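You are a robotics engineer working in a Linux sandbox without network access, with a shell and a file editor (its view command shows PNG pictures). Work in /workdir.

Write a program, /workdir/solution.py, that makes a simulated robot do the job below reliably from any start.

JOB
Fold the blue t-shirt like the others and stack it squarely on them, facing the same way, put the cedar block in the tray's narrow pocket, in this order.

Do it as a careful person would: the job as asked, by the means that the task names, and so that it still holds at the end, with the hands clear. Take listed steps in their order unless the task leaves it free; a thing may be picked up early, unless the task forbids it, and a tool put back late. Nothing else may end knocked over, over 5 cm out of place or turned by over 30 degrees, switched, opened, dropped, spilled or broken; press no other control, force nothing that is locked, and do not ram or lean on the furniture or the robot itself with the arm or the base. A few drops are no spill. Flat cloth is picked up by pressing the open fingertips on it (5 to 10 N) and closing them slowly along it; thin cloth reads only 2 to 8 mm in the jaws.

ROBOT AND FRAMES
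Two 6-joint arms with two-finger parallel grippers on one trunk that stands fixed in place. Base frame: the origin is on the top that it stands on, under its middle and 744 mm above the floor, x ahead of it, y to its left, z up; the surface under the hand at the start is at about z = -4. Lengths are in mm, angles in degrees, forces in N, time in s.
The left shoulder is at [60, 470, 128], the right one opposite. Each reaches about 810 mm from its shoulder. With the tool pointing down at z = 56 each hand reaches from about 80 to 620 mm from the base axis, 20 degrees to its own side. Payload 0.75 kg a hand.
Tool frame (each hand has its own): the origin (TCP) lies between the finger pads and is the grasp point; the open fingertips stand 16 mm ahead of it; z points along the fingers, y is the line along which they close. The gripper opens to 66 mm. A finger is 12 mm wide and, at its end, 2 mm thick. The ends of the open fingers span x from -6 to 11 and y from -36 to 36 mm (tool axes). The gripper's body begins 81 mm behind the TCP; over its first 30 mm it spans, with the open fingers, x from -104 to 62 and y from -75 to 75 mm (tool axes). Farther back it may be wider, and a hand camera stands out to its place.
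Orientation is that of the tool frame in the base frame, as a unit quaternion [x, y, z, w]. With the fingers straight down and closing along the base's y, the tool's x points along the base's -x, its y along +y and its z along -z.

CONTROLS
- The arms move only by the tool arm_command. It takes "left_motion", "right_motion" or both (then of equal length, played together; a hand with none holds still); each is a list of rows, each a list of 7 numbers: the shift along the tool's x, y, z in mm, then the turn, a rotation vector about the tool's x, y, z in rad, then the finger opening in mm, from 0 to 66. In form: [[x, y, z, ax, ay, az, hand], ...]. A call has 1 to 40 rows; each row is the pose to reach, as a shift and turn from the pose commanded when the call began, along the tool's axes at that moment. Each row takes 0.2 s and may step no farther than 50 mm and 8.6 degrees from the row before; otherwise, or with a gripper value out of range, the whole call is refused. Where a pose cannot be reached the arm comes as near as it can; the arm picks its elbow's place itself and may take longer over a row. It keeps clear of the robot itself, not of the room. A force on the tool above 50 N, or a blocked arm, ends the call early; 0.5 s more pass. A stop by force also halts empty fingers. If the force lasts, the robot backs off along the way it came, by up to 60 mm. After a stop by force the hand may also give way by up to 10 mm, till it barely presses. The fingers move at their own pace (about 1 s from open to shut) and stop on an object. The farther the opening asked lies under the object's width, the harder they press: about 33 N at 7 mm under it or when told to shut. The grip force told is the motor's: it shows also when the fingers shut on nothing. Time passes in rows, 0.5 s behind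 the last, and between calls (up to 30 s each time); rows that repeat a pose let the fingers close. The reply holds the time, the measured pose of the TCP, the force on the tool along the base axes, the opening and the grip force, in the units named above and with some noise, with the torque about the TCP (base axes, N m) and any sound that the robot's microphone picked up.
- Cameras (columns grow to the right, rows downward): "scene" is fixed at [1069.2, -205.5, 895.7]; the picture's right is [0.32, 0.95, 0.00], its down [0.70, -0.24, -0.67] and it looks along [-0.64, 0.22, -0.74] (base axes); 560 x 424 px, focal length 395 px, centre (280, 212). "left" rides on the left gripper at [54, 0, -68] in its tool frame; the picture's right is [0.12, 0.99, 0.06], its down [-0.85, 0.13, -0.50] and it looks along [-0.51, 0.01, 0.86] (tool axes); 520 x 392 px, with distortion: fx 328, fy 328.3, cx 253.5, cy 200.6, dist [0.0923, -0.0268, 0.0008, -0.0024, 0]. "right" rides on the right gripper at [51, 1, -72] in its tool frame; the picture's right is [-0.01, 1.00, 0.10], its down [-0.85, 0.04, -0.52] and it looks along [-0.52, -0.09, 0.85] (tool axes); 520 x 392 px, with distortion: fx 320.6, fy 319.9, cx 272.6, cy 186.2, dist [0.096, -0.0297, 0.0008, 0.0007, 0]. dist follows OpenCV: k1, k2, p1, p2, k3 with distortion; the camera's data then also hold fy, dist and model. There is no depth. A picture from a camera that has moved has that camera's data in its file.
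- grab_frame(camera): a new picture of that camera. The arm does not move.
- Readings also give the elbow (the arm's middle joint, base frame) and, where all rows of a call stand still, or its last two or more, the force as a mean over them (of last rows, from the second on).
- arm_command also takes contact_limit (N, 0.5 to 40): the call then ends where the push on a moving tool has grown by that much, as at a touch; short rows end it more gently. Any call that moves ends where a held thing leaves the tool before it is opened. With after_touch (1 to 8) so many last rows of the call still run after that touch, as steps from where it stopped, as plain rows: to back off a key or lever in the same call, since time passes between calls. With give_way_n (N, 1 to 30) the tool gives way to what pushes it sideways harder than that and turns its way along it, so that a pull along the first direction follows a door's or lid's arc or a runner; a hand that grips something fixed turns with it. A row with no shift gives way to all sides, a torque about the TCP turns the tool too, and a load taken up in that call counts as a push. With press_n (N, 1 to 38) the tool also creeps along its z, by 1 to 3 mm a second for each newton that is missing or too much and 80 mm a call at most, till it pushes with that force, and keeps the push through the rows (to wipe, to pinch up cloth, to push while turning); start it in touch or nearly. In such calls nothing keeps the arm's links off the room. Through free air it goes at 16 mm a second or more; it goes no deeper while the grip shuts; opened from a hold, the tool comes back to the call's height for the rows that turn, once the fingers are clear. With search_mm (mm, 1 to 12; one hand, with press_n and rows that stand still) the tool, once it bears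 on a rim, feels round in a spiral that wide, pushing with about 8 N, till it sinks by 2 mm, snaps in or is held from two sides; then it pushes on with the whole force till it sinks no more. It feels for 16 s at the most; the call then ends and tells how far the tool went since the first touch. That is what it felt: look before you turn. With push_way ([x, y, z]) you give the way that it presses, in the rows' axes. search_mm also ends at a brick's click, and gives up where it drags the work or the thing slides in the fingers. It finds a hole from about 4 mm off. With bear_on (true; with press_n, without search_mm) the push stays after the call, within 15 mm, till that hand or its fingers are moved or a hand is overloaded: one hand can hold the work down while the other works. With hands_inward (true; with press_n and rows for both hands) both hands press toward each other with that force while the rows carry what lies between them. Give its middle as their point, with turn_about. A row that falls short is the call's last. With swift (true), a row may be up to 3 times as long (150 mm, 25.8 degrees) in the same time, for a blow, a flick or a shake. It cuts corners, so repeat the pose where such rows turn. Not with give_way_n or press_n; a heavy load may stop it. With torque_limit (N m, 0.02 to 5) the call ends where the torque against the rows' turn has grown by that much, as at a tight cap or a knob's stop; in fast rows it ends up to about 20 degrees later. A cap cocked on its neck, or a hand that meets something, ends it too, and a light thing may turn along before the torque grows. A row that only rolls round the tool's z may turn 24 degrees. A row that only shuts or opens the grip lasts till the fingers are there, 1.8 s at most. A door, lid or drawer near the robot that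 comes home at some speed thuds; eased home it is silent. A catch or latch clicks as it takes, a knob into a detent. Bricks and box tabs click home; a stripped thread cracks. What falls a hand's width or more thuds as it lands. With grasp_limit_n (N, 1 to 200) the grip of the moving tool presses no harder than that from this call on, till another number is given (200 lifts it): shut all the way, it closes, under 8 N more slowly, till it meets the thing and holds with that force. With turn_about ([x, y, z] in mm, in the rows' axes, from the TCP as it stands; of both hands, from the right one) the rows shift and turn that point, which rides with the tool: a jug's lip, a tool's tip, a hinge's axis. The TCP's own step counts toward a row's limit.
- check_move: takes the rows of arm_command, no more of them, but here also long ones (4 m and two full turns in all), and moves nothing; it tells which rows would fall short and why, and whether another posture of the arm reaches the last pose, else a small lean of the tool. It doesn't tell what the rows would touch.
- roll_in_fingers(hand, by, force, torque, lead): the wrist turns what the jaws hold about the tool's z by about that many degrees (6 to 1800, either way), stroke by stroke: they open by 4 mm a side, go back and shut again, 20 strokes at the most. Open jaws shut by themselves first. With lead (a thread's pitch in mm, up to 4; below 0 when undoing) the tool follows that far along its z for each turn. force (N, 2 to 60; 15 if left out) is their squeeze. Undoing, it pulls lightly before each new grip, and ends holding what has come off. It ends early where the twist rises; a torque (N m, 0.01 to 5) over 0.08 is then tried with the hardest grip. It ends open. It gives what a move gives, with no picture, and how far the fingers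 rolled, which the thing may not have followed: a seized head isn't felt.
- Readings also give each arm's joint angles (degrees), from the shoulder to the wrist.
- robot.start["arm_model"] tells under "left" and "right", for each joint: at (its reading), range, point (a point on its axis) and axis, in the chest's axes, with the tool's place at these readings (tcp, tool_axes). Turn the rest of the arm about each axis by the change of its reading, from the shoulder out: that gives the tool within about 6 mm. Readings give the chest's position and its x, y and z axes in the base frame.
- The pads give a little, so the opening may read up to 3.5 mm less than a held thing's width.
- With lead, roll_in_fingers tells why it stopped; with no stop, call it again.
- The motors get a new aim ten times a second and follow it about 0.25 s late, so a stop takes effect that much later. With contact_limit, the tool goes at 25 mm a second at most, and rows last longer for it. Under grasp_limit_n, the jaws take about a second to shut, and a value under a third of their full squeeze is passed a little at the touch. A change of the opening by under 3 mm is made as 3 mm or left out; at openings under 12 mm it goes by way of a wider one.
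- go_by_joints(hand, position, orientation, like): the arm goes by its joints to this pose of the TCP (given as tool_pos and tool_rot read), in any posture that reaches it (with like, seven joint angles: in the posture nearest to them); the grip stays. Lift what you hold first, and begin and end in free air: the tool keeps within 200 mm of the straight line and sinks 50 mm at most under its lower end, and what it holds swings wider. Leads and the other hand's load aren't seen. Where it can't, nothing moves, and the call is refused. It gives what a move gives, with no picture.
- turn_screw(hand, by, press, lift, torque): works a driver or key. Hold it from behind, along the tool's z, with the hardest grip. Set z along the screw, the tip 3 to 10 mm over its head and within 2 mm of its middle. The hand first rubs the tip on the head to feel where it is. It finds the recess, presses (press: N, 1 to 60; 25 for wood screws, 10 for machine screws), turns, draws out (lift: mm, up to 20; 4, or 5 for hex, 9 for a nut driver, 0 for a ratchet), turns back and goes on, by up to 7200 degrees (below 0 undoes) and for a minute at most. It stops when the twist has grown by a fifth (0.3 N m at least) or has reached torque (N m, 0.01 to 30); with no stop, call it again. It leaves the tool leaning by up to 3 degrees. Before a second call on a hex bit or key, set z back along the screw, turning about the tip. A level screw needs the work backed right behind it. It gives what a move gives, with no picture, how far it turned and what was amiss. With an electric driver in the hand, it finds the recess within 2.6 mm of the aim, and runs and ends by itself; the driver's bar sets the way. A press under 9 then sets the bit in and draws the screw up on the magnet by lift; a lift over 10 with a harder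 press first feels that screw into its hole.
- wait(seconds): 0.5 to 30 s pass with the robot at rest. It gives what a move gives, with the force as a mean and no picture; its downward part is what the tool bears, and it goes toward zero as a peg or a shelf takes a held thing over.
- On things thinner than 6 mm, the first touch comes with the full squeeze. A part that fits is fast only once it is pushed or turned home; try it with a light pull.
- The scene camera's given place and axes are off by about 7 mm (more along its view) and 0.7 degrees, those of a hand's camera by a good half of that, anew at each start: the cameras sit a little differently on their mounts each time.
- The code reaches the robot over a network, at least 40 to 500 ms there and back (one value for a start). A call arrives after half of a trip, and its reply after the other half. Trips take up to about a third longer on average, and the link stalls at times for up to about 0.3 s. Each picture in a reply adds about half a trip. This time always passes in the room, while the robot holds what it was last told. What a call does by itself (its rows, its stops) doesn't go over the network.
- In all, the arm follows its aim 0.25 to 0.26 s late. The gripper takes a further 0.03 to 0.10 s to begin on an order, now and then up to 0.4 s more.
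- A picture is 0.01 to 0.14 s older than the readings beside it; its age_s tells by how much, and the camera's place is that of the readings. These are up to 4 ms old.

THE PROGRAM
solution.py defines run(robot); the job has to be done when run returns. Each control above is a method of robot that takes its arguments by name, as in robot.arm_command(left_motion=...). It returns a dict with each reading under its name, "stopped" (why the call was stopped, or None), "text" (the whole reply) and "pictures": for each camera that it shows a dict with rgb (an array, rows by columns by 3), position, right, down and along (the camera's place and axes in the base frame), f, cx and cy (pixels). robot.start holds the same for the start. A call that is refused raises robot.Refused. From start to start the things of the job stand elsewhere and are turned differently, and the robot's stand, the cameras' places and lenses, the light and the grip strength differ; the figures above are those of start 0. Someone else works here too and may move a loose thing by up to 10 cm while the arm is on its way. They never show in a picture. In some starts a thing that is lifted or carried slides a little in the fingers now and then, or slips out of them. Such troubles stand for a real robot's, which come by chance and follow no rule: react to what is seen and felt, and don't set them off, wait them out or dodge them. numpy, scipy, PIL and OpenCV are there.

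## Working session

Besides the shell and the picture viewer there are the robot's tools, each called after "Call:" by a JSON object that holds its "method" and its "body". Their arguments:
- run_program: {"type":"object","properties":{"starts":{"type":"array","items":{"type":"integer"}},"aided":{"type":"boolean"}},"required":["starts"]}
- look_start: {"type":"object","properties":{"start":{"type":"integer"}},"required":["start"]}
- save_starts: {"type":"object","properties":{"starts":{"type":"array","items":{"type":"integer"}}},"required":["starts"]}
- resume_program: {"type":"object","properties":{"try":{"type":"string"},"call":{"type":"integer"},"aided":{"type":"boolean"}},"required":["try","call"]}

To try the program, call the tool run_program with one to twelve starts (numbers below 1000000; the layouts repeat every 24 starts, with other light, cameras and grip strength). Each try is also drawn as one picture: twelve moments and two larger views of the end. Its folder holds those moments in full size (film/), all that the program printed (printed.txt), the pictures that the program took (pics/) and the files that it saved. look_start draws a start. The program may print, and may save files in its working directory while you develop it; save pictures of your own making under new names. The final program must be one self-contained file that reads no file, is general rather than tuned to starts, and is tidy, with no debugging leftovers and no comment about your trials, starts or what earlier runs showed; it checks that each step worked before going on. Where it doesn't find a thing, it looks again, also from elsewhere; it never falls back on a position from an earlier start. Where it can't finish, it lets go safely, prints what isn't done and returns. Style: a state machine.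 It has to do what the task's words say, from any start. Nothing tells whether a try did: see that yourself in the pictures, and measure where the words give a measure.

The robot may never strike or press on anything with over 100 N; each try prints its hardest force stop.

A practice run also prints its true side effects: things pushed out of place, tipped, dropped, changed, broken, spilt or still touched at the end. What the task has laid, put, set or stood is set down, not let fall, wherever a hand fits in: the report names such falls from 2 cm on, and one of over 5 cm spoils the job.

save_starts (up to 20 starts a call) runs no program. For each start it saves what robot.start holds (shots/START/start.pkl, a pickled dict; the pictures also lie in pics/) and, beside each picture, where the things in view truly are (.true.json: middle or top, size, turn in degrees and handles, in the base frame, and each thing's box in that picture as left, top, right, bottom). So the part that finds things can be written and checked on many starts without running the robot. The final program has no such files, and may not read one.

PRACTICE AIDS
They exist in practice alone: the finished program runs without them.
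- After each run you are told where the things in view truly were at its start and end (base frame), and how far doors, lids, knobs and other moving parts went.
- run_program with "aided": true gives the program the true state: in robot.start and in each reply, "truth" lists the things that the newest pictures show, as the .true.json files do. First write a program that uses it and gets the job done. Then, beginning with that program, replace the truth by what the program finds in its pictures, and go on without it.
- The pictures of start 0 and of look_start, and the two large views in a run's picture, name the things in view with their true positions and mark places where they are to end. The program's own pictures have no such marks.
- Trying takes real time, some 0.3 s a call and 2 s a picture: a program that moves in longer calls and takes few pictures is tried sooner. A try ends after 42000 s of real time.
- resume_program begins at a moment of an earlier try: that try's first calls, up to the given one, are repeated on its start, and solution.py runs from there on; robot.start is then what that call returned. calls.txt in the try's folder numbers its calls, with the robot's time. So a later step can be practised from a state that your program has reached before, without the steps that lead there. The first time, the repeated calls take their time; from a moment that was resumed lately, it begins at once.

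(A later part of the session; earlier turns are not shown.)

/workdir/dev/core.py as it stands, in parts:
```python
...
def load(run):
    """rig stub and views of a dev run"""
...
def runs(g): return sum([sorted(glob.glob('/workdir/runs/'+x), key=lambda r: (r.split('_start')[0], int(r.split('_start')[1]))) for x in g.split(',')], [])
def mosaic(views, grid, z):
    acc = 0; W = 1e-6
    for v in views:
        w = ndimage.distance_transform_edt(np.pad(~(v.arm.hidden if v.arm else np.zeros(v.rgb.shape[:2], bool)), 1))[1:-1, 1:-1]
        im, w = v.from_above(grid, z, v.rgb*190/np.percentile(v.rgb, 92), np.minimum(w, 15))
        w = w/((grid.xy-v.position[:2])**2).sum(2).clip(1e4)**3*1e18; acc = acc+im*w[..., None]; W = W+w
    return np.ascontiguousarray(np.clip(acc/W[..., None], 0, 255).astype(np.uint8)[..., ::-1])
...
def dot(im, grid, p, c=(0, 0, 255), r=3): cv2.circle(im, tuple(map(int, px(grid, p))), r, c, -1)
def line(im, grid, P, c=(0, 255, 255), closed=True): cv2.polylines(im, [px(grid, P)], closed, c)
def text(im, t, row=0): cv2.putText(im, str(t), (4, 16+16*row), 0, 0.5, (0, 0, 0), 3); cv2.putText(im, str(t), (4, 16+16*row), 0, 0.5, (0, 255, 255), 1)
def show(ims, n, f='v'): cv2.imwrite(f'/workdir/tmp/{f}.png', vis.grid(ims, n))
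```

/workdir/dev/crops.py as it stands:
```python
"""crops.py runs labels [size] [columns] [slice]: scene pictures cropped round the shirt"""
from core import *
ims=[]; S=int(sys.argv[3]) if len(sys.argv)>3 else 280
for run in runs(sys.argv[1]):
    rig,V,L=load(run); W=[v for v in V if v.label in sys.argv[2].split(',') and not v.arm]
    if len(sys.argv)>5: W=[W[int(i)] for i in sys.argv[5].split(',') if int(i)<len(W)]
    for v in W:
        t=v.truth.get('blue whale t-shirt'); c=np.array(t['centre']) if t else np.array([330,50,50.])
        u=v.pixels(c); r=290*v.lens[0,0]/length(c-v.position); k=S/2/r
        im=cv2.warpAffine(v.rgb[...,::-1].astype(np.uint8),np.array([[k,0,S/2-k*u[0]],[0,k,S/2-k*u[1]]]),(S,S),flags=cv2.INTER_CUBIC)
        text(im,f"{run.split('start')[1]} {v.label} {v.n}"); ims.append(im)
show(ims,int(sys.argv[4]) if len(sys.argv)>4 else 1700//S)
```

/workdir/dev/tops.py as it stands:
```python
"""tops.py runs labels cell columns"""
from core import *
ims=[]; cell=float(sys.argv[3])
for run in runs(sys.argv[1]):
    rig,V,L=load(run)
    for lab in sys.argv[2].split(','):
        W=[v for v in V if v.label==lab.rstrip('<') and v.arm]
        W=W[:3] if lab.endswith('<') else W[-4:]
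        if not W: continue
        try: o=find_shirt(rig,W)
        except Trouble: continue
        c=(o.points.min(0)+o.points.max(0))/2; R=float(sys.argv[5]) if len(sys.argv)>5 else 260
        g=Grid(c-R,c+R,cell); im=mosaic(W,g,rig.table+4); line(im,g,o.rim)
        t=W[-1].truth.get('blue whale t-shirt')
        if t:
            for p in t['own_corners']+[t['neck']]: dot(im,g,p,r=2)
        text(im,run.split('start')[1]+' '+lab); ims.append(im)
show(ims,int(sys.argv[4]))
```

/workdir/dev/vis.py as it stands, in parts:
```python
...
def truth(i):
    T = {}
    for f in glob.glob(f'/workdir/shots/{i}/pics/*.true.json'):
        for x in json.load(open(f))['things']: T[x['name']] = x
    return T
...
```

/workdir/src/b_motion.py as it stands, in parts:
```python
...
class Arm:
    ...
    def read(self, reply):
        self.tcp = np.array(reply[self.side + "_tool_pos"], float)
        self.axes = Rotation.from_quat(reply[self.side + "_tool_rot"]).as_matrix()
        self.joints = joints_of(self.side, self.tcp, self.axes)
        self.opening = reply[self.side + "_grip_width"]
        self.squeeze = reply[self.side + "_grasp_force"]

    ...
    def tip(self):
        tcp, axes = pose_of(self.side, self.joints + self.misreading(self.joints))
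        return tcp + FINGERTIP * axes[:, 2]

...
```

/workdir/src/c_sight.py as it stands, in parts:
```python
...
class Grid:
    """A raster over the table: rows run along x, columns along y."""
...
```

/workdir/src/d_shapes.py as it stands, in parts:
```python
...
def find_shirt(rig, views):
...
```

View /workdir/tmp/v.png

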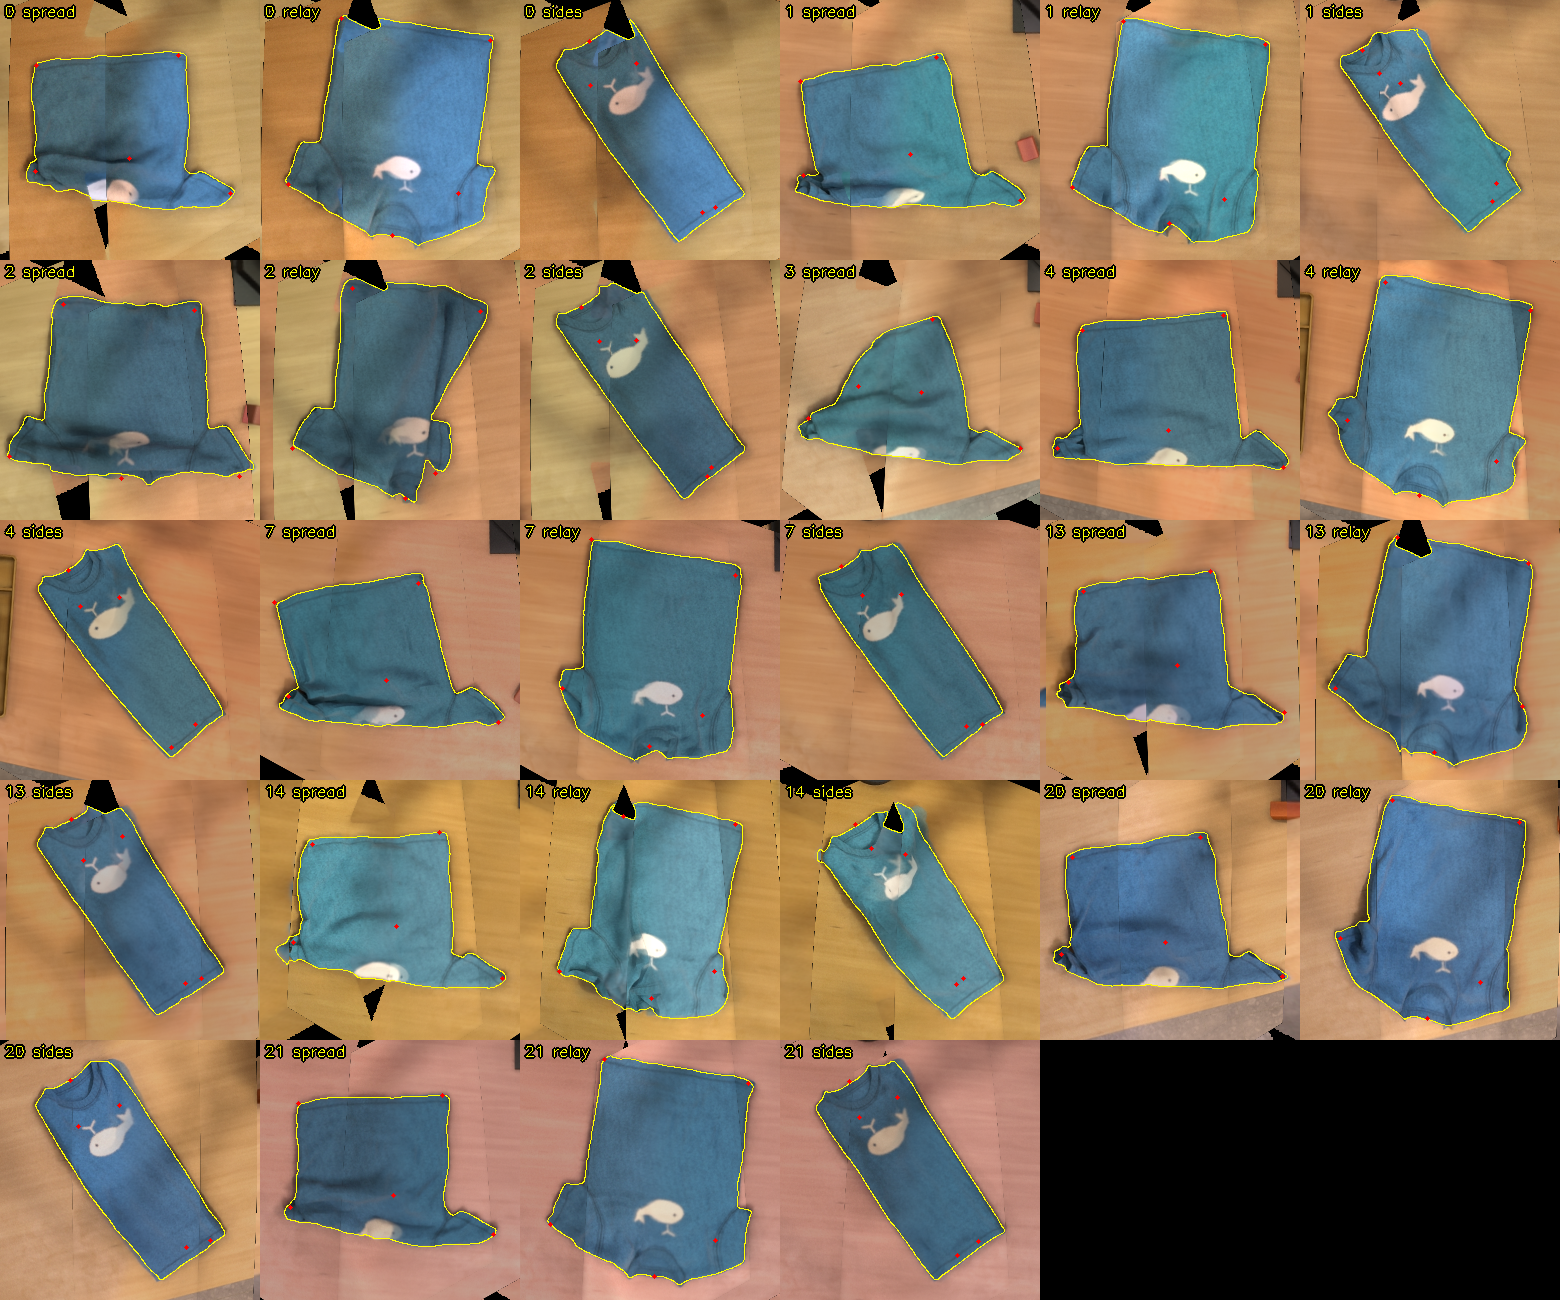

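```bash
cd /workdir && cat > dev/piles.py <<'E'
"""piles.py runs label: last views over the pile"""
from core import *
ims=[]
for run in runs(sys.argv[1]):
    rig,V,L=load(run)
    W=[v for v in V if v.label==sys.argv[2] and v.arm][-4:]
    if len(W)<4: continue
    T={}
    for v in V: T.update(v.truth)
    t=T['folded green t-shirt']; c=np.array(t['centre'][:2]); g=Grid(c-190,c+190,1.2)
    im=mosaic([v for v in W if v.camera=='right'],g,rig.table+52)
    for p in t['corners']: dot(im,g,p,(0,255,0),2)
    for p in T['blue whale t-shirt']['own_corners']: dot(im,g,p,r=2)
    text(im,run.split('start')[1]); ims.append(im)
show(ims,5)
E
python3 dev/piles.py '015*' stack; cp tmp/v.png tmp/v2.png; python3 dev/crops.py '015*' stack 260 6 1,3
```

```text
(no output)
```

View /workdir/tmp/v2.png

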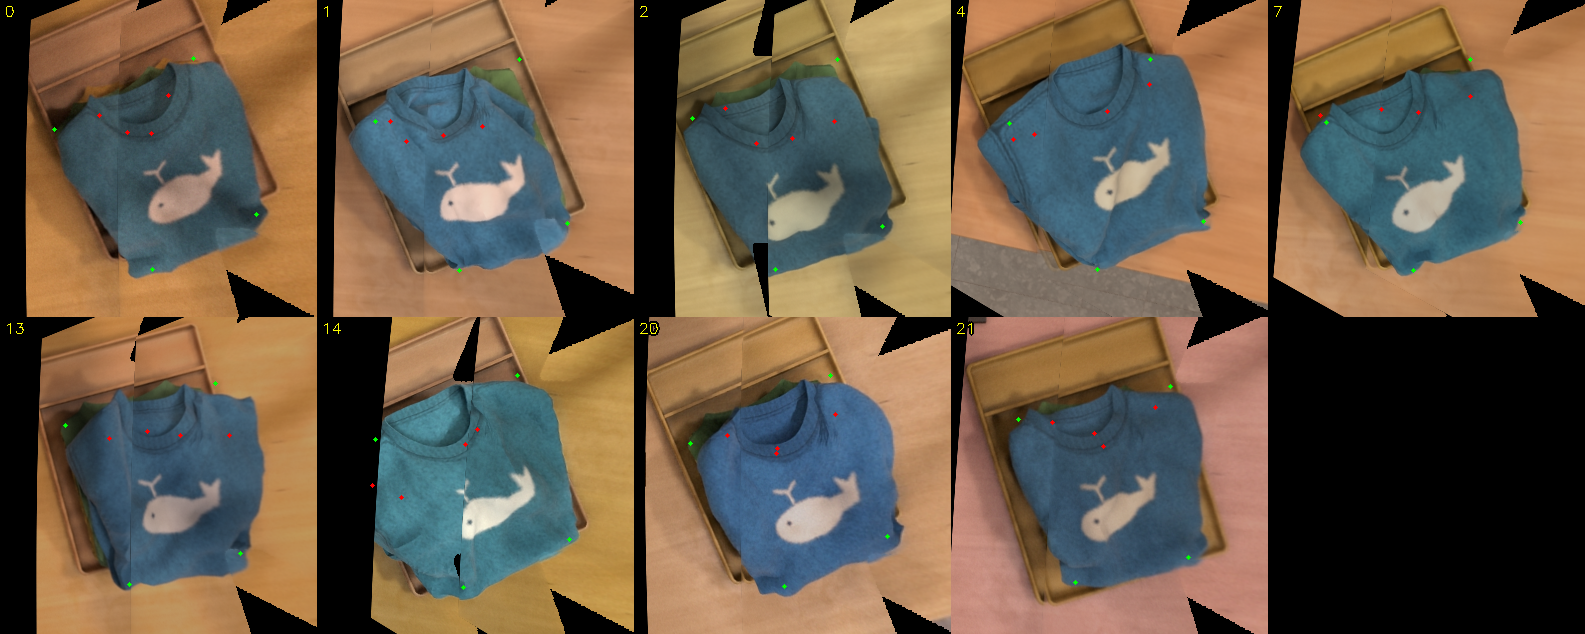

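View /workdir/tmp/v.png

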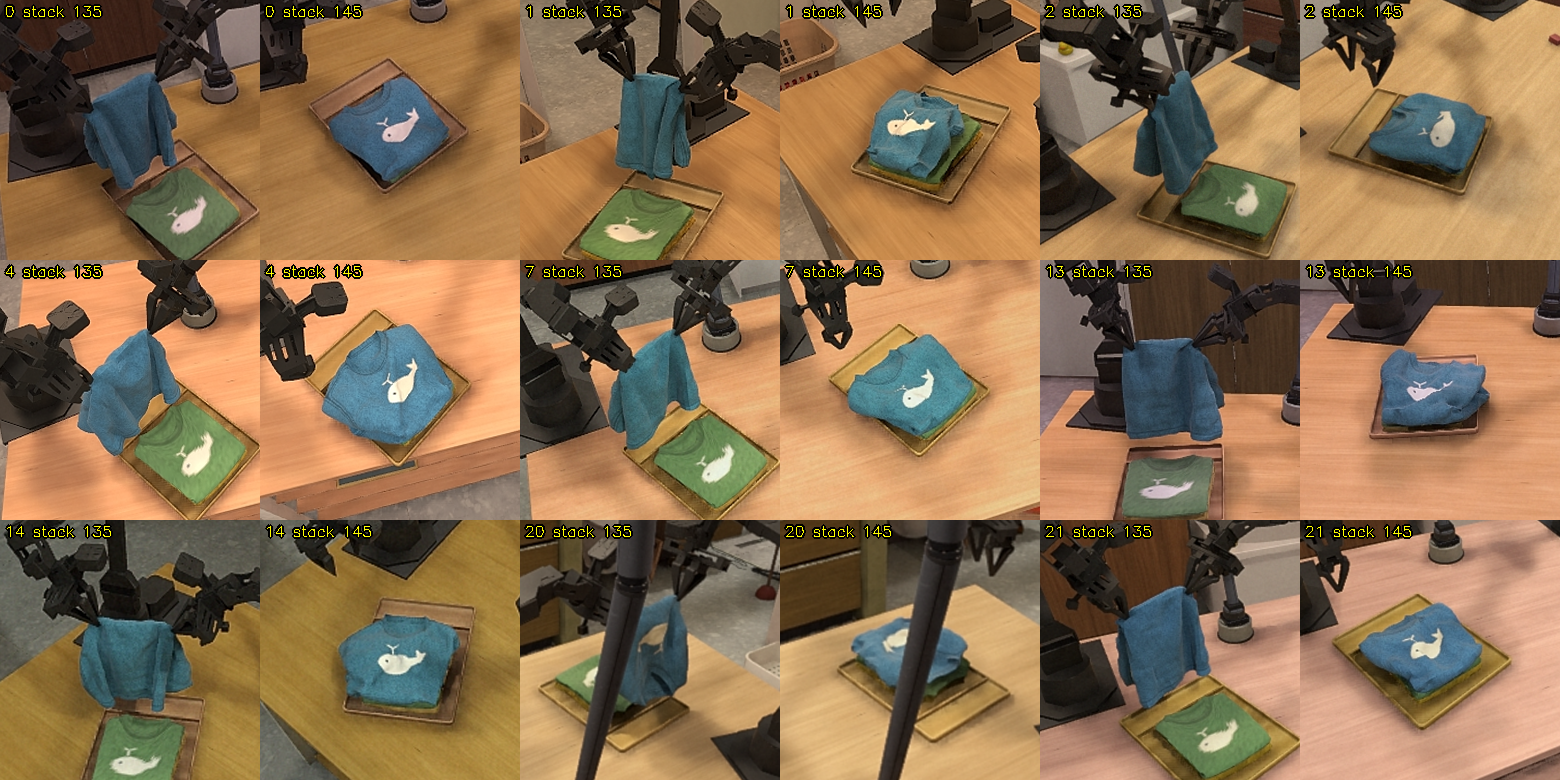

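```bash
cd /workdir && for n in 0 1 2 3 4 7 13 14 20 21; do echo -n "$n: "; grep -A2 press_n runs/015_start$n/dev.txt | grep -o "w=.*" | tr '\n' ' ' | sed 's/w=//g;s/ g=/\//g'; echo; sed -n '/== spread/,/== relay/p' runs/015_start$n/dev.txt | grep truth | sed -n 2p;  grep truth runs/015_start$n/dev.txt | tail -2 | grep -o "]] .*" | tr '\n' ' '; echo; done; python3 dev/crops.py '015*' spread 230 7 0,1
```

```text
0: -70 lean=[ 10. -28.] F=[-6.7, 1.1, 7.4] 5.0/33.2 -92 lean=[0. 0.] F=[-1.9, 0.7, 7.7] 4.0/5.3 47 lean=[0. 0.] F=[1.8, 1.2, 8.2] 6.2/32.9 -86 lean=[0. 0.] F=[0.4, 2.0, 10.3] 3.1/32.9 94 lean=[0. 0.] F=[1.0, 0.9, 10.3] 2.5/32.7 -8 lean=[0. 0.] F=[0.0, 1.5, 6.8] 2.8/32.9 187 lean=[34.  4.] F=[-6.5, -6.0, 6.2] 2.8/33.2 -54 lean=[ 16. -23.] F=[-1.8, 3.8, 10.5] 4.0/12.8 126 lean=[-16.  23.] F=[-1.8, -5.3, 10.5] 4.7/32.5 
    truth [[115, 188, 87], [70, -69, 129], [119, -91, 340], [157, 379, 355], [158, 124, 272]] 374.0 0.21
]] 300.0 0.11 ]] 78.0 0.28 
1: -77 lean=[  6. -23.] F=[-4.5, 2.4, 9.1] 5.2/28.8 -98 lean=[0. 0.] F=[2.8, -0.7, 8.4] 3.2/10.7 41 lean=[0. 0.] F=[1.0, 3.4, 7.9] 6.5/17.6 -80 lean=[0. 0.] F=[0.9, -1.7, 9.0] 3.0/28.7 100 lean=[0. 0.] F=[0.9, 1.4, 9.6] 2.5/28.8 -9 lean=[0. 0.] F=[0.2, 1.0, 8.3] 2.0/28.5 181 lean=[34.  0.] F=[-6.9, -9.7, 7.6] 2.5/6.1 -53 lean=[ 17. -22.] F=[-2.7, 4.2, 10.3] 5.0/3.9 127 lean=[-17.  22.] F=[-3.6, -6.2, 10.6] 3.2/29.1 
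    truth [[117, 201, 91], [73, -57, 131], [105, -82, 339], [160, 383, 358], [150, 138, 269]] 377.0 0.19
]] 309.0 0.12 ]] 89.0 0.28 
2: -73 lean=[0. 0.] F=[4.0, -0.2, 8.8] 4.1/32.8 -106 lean=[0. 0.] F=[-4.6, 2.0, 6.8] 1.7/33.0 54 lean=[0. 0.] F=[-3.9, -3.1, 8.0] 2.6/32.8 -92 lean=[ -1. -18.] F=[0.8, 1.9, 9.0] 7.8/4.0 88 lean=[ 1. 18.] F=[-1.1, -5.2, 7.8] 5.5/3.3 -5 lean=[0. 0.] F=[1.2, -2.5, 8.7] 5.8/6.3 200 lean=[30. 11.] F=[-8.0, -9.4, 8.6] 3.8/5.9 -55 lean=[ 16. -23.] F=[-2.2, 4.4, 10.0] 3.5/32.9 125 lean=[-16.  23.] F=[-1.8, -5.1, 9.7] 4.6/33.3 
    truth [[109, 265, 25], [74, 4, 49], [108, -84, 341], [164, 388, 346], [205, 149, 289]] 357.0 0.3
]] 304.0 0.13 ]] 84.0 0.28 
3: -70 lean=[0. 0.] F=[2.1, 0.0, 8.4] 7.6/18.7 -94 lean=[0. 0.] F=[0.3, -0.8, 8.9] 6.0/2.9 80 lean=[0. 0.] F=[-0.4, -1.0, 8.0] 7.6/19.6 -48 lean=[0. 0.] F=[1.2, 0.5, 7.4] 3.5/22.5 127 lean=[-12.  16.] F=[2.4, 0.6, 8.2] 7.4/9.9 
    truth [[73, 173, 113], [114, 13, 255], [97, -79, 340], [146, 381, 346], [145, 150, 245]] 367.0 0.19
]] 26.0 0.46 ]] 434.0 0.17 
4: -87 lean=[0. 0.] F=[2.2, -1.0, 7.8] 4.7/33.2 -100 lean=[0. 0.] F=[-2.0, 0.1, 6.8] 2.3/32.9 62 lean=[0. 0.] F=[-0.9, 0.7, 8.0] 4.7/33.3 -84 lean=[0. 0.] F=[1.7, -0.4, 8.7] 5.2/5.1 96 lean=[0. 0.] F=[-0.7, -2.6, 7.4] 4.4/20.4 -13 lean=[0. 0.] F=[0.7, 2.1, 7.7] 2.9/30.4 172 lean=[28. -4.] F=[-6.3, -7.5, 7.8] 2.9/32.9 -54 lean=[ 17. -23.] F=[-1.6, 2.9, 10.8] 4.4/11.9 126 lean=[-17.  23.] F=[-2.2, -5.1, 10.7] 2.6/5.2 
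    truth [[112, 236, 74], [76, -37, 114], [109, -86, 356], [157, 381, 353], [159, 142, 262]] 376.0 0.2
]] 300.0 0.16 ]] 74.0 0.36 
7: -58 lean=[ 17. -27.] F=[-10.6, 1.8, 7.2] 5.2/33.1 -94 lean=[0. 0.] F=[-1.5, 1.4, 7.3] 2.8/32.6 45 lean=[0. 0.] F=[-0.3, 2.6, 7.6] 7.2/12.5 -82 lean=[0. 0.] F=[0.3, -2.8, 7.0] 3.6/33.2 98 lean=[0. 0.] F=[0.0, -1.2, 9.4] 2.4/33.1 -6 lean=[0. 0.] F=[1.1, -4.3, 7.7] 2.4/33.1 194 lean=[31.  8.] F=[-7.5, -8.5, 6.3] 3.2/32.9 -55 lean=[ 16. -23.] F=[-2.3, 2.9, 10.0] 4.0/8.8 125 lean=[-16.  23.] F=[2.4, -0.7, 11.0] 4.4/10.0 
    truth [[137, 198, 96], [98, -60, 126], [118, -82, 333], [156, 384, 347], [142, 135, 274]] 374.0 0.14
]] 302.0 0.13 ]] 82.0 0.3 
13: -77 lean=[0. 0.] F=[-1.3, 0.3, 8.8] 7.7/23.3 -79 lean=[0. 0.] F=[-3.0, -0.8, 8.7] 5.3/3.9 60 lean=[0. 0.] F=[-1.9, -2.3, 7.7] 6.3/10.0 -81 lean=[0. 0.] F=[0.5, 0.9, 7.1] 2.4/29.6 99 lean=[0. 0.] F=[0.2, -1.2, 8.1] 3.2/29.7 -10 lean=[0. 0.] F=[1.4, 0.5, 8.1] 6.0/4.0 180 lean=[28. -0.] F=[-6.0, -7.2, 8.5] 3.1/30.1 -55 lean=[ 16. -23.] F=[-2.4, 3.1, 10.0] 4.2/7.5 125 lean=[-16.  23.] F=[-2.6, -5.5, 10.0] 6.6/17.8 
    truth [[144, 183, 93], [118, -54, 152], [105, -84, 338], [147, 377, 353], [151, 140, 259]] 375.0 0.15
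]] 298.0 0.14 ]] 90.0 0.31 
14: -72 lean=[  9. -27.] F=[-3.0, 1.2, 8.1] 6.2/16.4 -97 lean=[0. 0.] F=[-2.9, 2.4, 6.1] 2.9/22.8 40 lean=[0. 0.] F=[2.4, 3.6, 9.6] 7.6/25.9 -85 lean=[  2. -18.] F=[0.0, 1.1, 7.8] 2.9/32.0 95 lean=[-2. 18.] F=[-0.3, -1.6, 8.3] 4.1/8.6 -11 lean=[0. 0.] F=[1.2, -1.1, 8.7] 2.0/32.4 184 lean=[32.  2.] F=[-4.1, -4.5, 8.4] 6.2/3.4 -55 lean=[ 16. -23.] F=[-2.6, 5.1, 9.2] 3.2/32.1 125 lean=[-16.  23.] F=[1.6, 0.3, 11.1] 3.6/10.9 
    truth [[99, 202, 86], [59, -59, 140], [103, -80, 337], [151, 379, 355], [160, 138, 259]] 370.0 0.21
]] 297.0 0.18 ]] 77.0 0.35 
20: -61 lean=[0. 0.] F=[1.0, -1.3, 7.6] 6.7/16.9 -66 lean=[0. 0.] F=[-0.6, -1.2, 7.6] 2.9/24.2 70 lean=[0. 0.] F=[-3.7, -3.8, 5.4] 4.8/23.3 -81 lean=[  3. -18.] F=[0.4, 1.7, 8.4] 7.0/3.6 99 lean=[-3. 18.] F=[1.0, -1.6, 8.2] 7.2/3.6 -10 lean=[0. 0.] F=[0.8, -0.9, 7.5] 5.0/3.7 180 lean=[34.  0.] F=[-6.6, -7.4, 8.5] 3.6/8.0 -55 lean=[ 16. -23.] F=[-3.9, 3.0, 10.0] 4.3/7.4 125 lean=[-16.  23.] F=[-2.4, -3.3, 10.0] 4.1/24.0 
    truth [[134, 194, 89], [108, -64, 155], [105, -84, 356], [151, 383, 357], [154, 138, 269]] 395.0 0.15
]] 302.0 0.15 ]] 83.0 0.3 
21: -70 lean=[ 10. -26.] F=[-3.5, 0.8, 8.0] 7.0/11.3 -100 lean=[0. 0.] F=[-2.6, -0.2, 8.0] 3.4/26.4 39 lean=[0. 0.] F=[-2.6, -0.4, 7.7] 6.8/26.1 -87 lean=[0. 0.] F=[1.8, -0.5, 5.5] 2.7/25.9 93 lean=[0. 0.] F=[2.8, 1.8, 8.7] 2.7/25.9 -8 lean=[0. 0.] F=[0.9, -2.6, 7.4] 3.1/25.8 187 lean=[32.  4.] F=[-5.9, -7.7, 8.8] 3.8/18.9 -56 lean=[ 16. -23.] F=[-2.0, 4.5, 9.7] 4.5/25.9 124 lean=[-16.  23.] F=[-1.4, -2.8, 9.8] 3.8/25.8 
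    truth [[132, 200, 94], [112, -55, 129], [100, -81, 340], [155, 384, 347], [137, 142, 259]] 368.0 0.13
]] 300.0 0.1 ]] 75.0 0.29 
```

View /workdir/tmp/v.png

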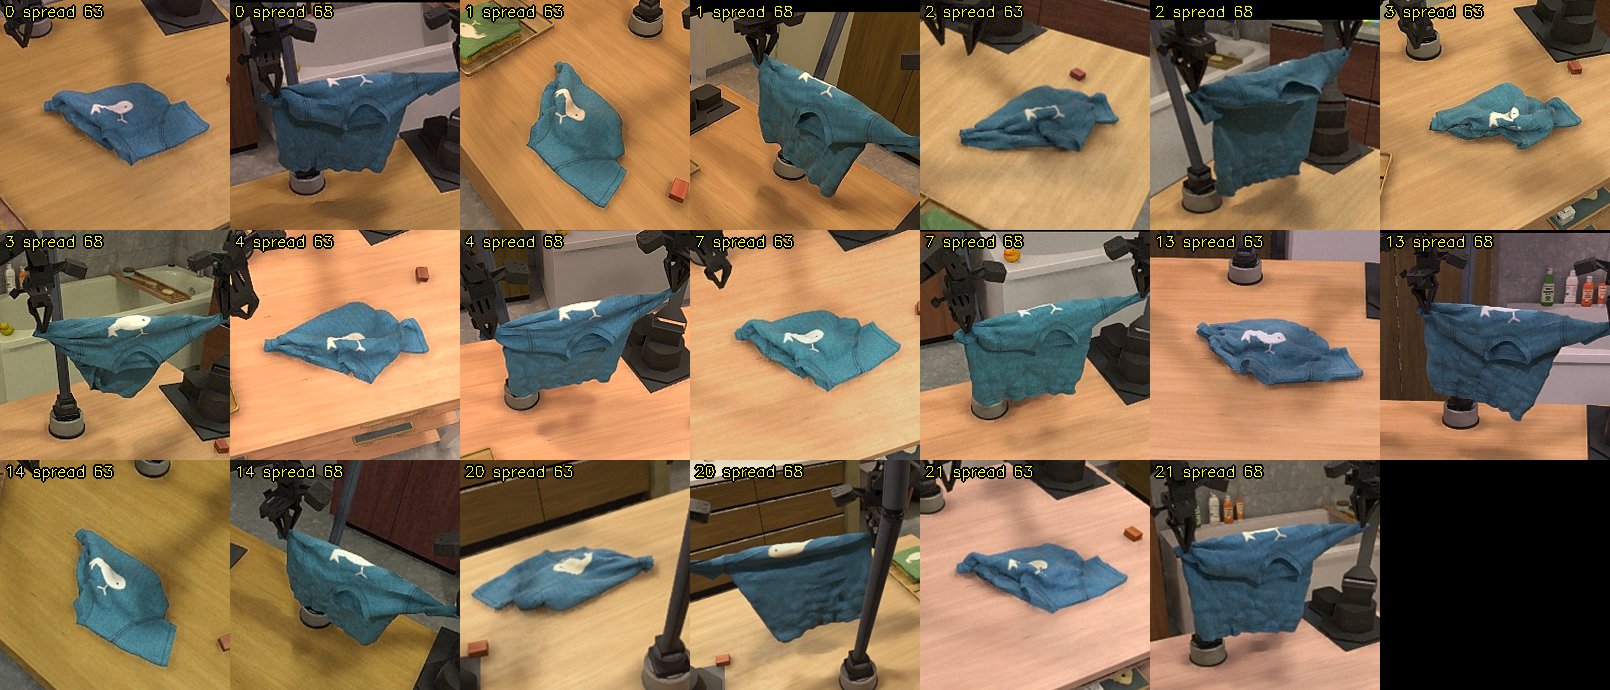

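```bash
cd /workdir && cat > tmp/t2.py <<'E'
import sys; sys.path.insert(0,'dev')
from core import *
ims=[]
for run in runs('015*t2,015*t3,015*t4,015*t13'):
    rig,V,L=load(run)
    W=[v for v in V if v.label=='drag' and v.arm]
    P=[(c[3],c[2]) for c in L['calls'] if 'press_n' in c[2]]
    for k,(Ws,h) in enumerate(((W[:3],'left'),(W[-4:],'right'))):
        a=rig.arms[h]; a.read(P[k][0]); tip=a.tip; y=a.axes[:2,1]
        o=find_shirt(rig,Ws); c=tip[:2]*.65+o.middle*.35; g=Grid(c-120,c+120,.6); im=mosaic(Ws[:1] if k==0 else Ws[1:2],g,rig.table+4)
        t=Ws[-1].truth['blue whale t-shirt']
        for p in t['own_corners']+[t['neck']]: dot(im,g,p,r=2)
        line(im,g,np.array([tip[:2]-y*25,tip[:2]+y*25])); text(im,run[-7:]); ims.append(im)
show(ims,4)
E
python3 tmp/t2.py
```

```text
(no output)
```

View /workdir/tmp/v.png

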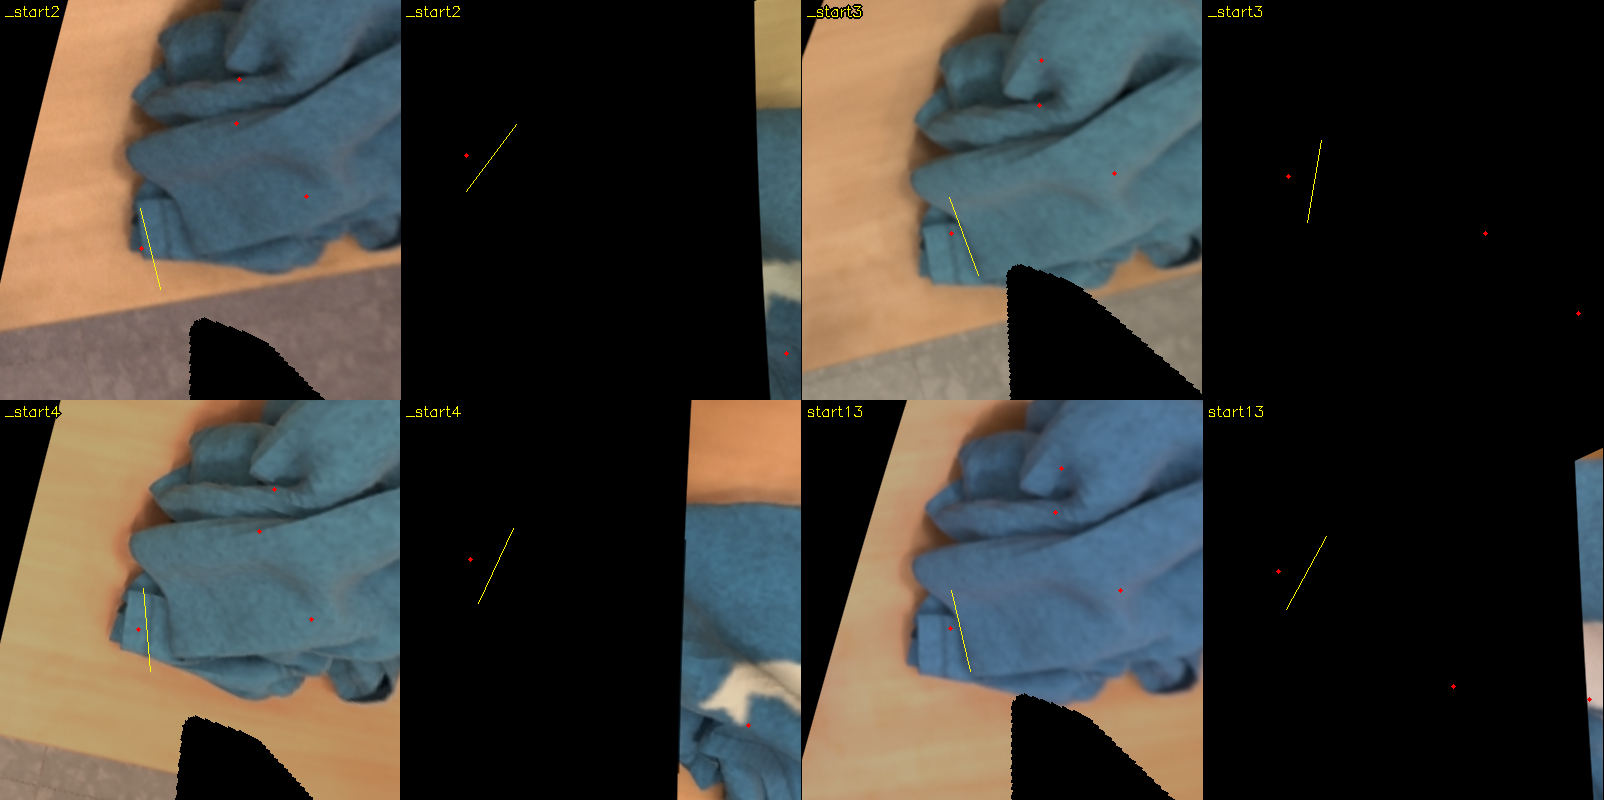

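```bash
cd /workdir && python3 dev/tops.py '015*' 'drag<,drag' 1.8 7 210
```

```text
(no output)
```

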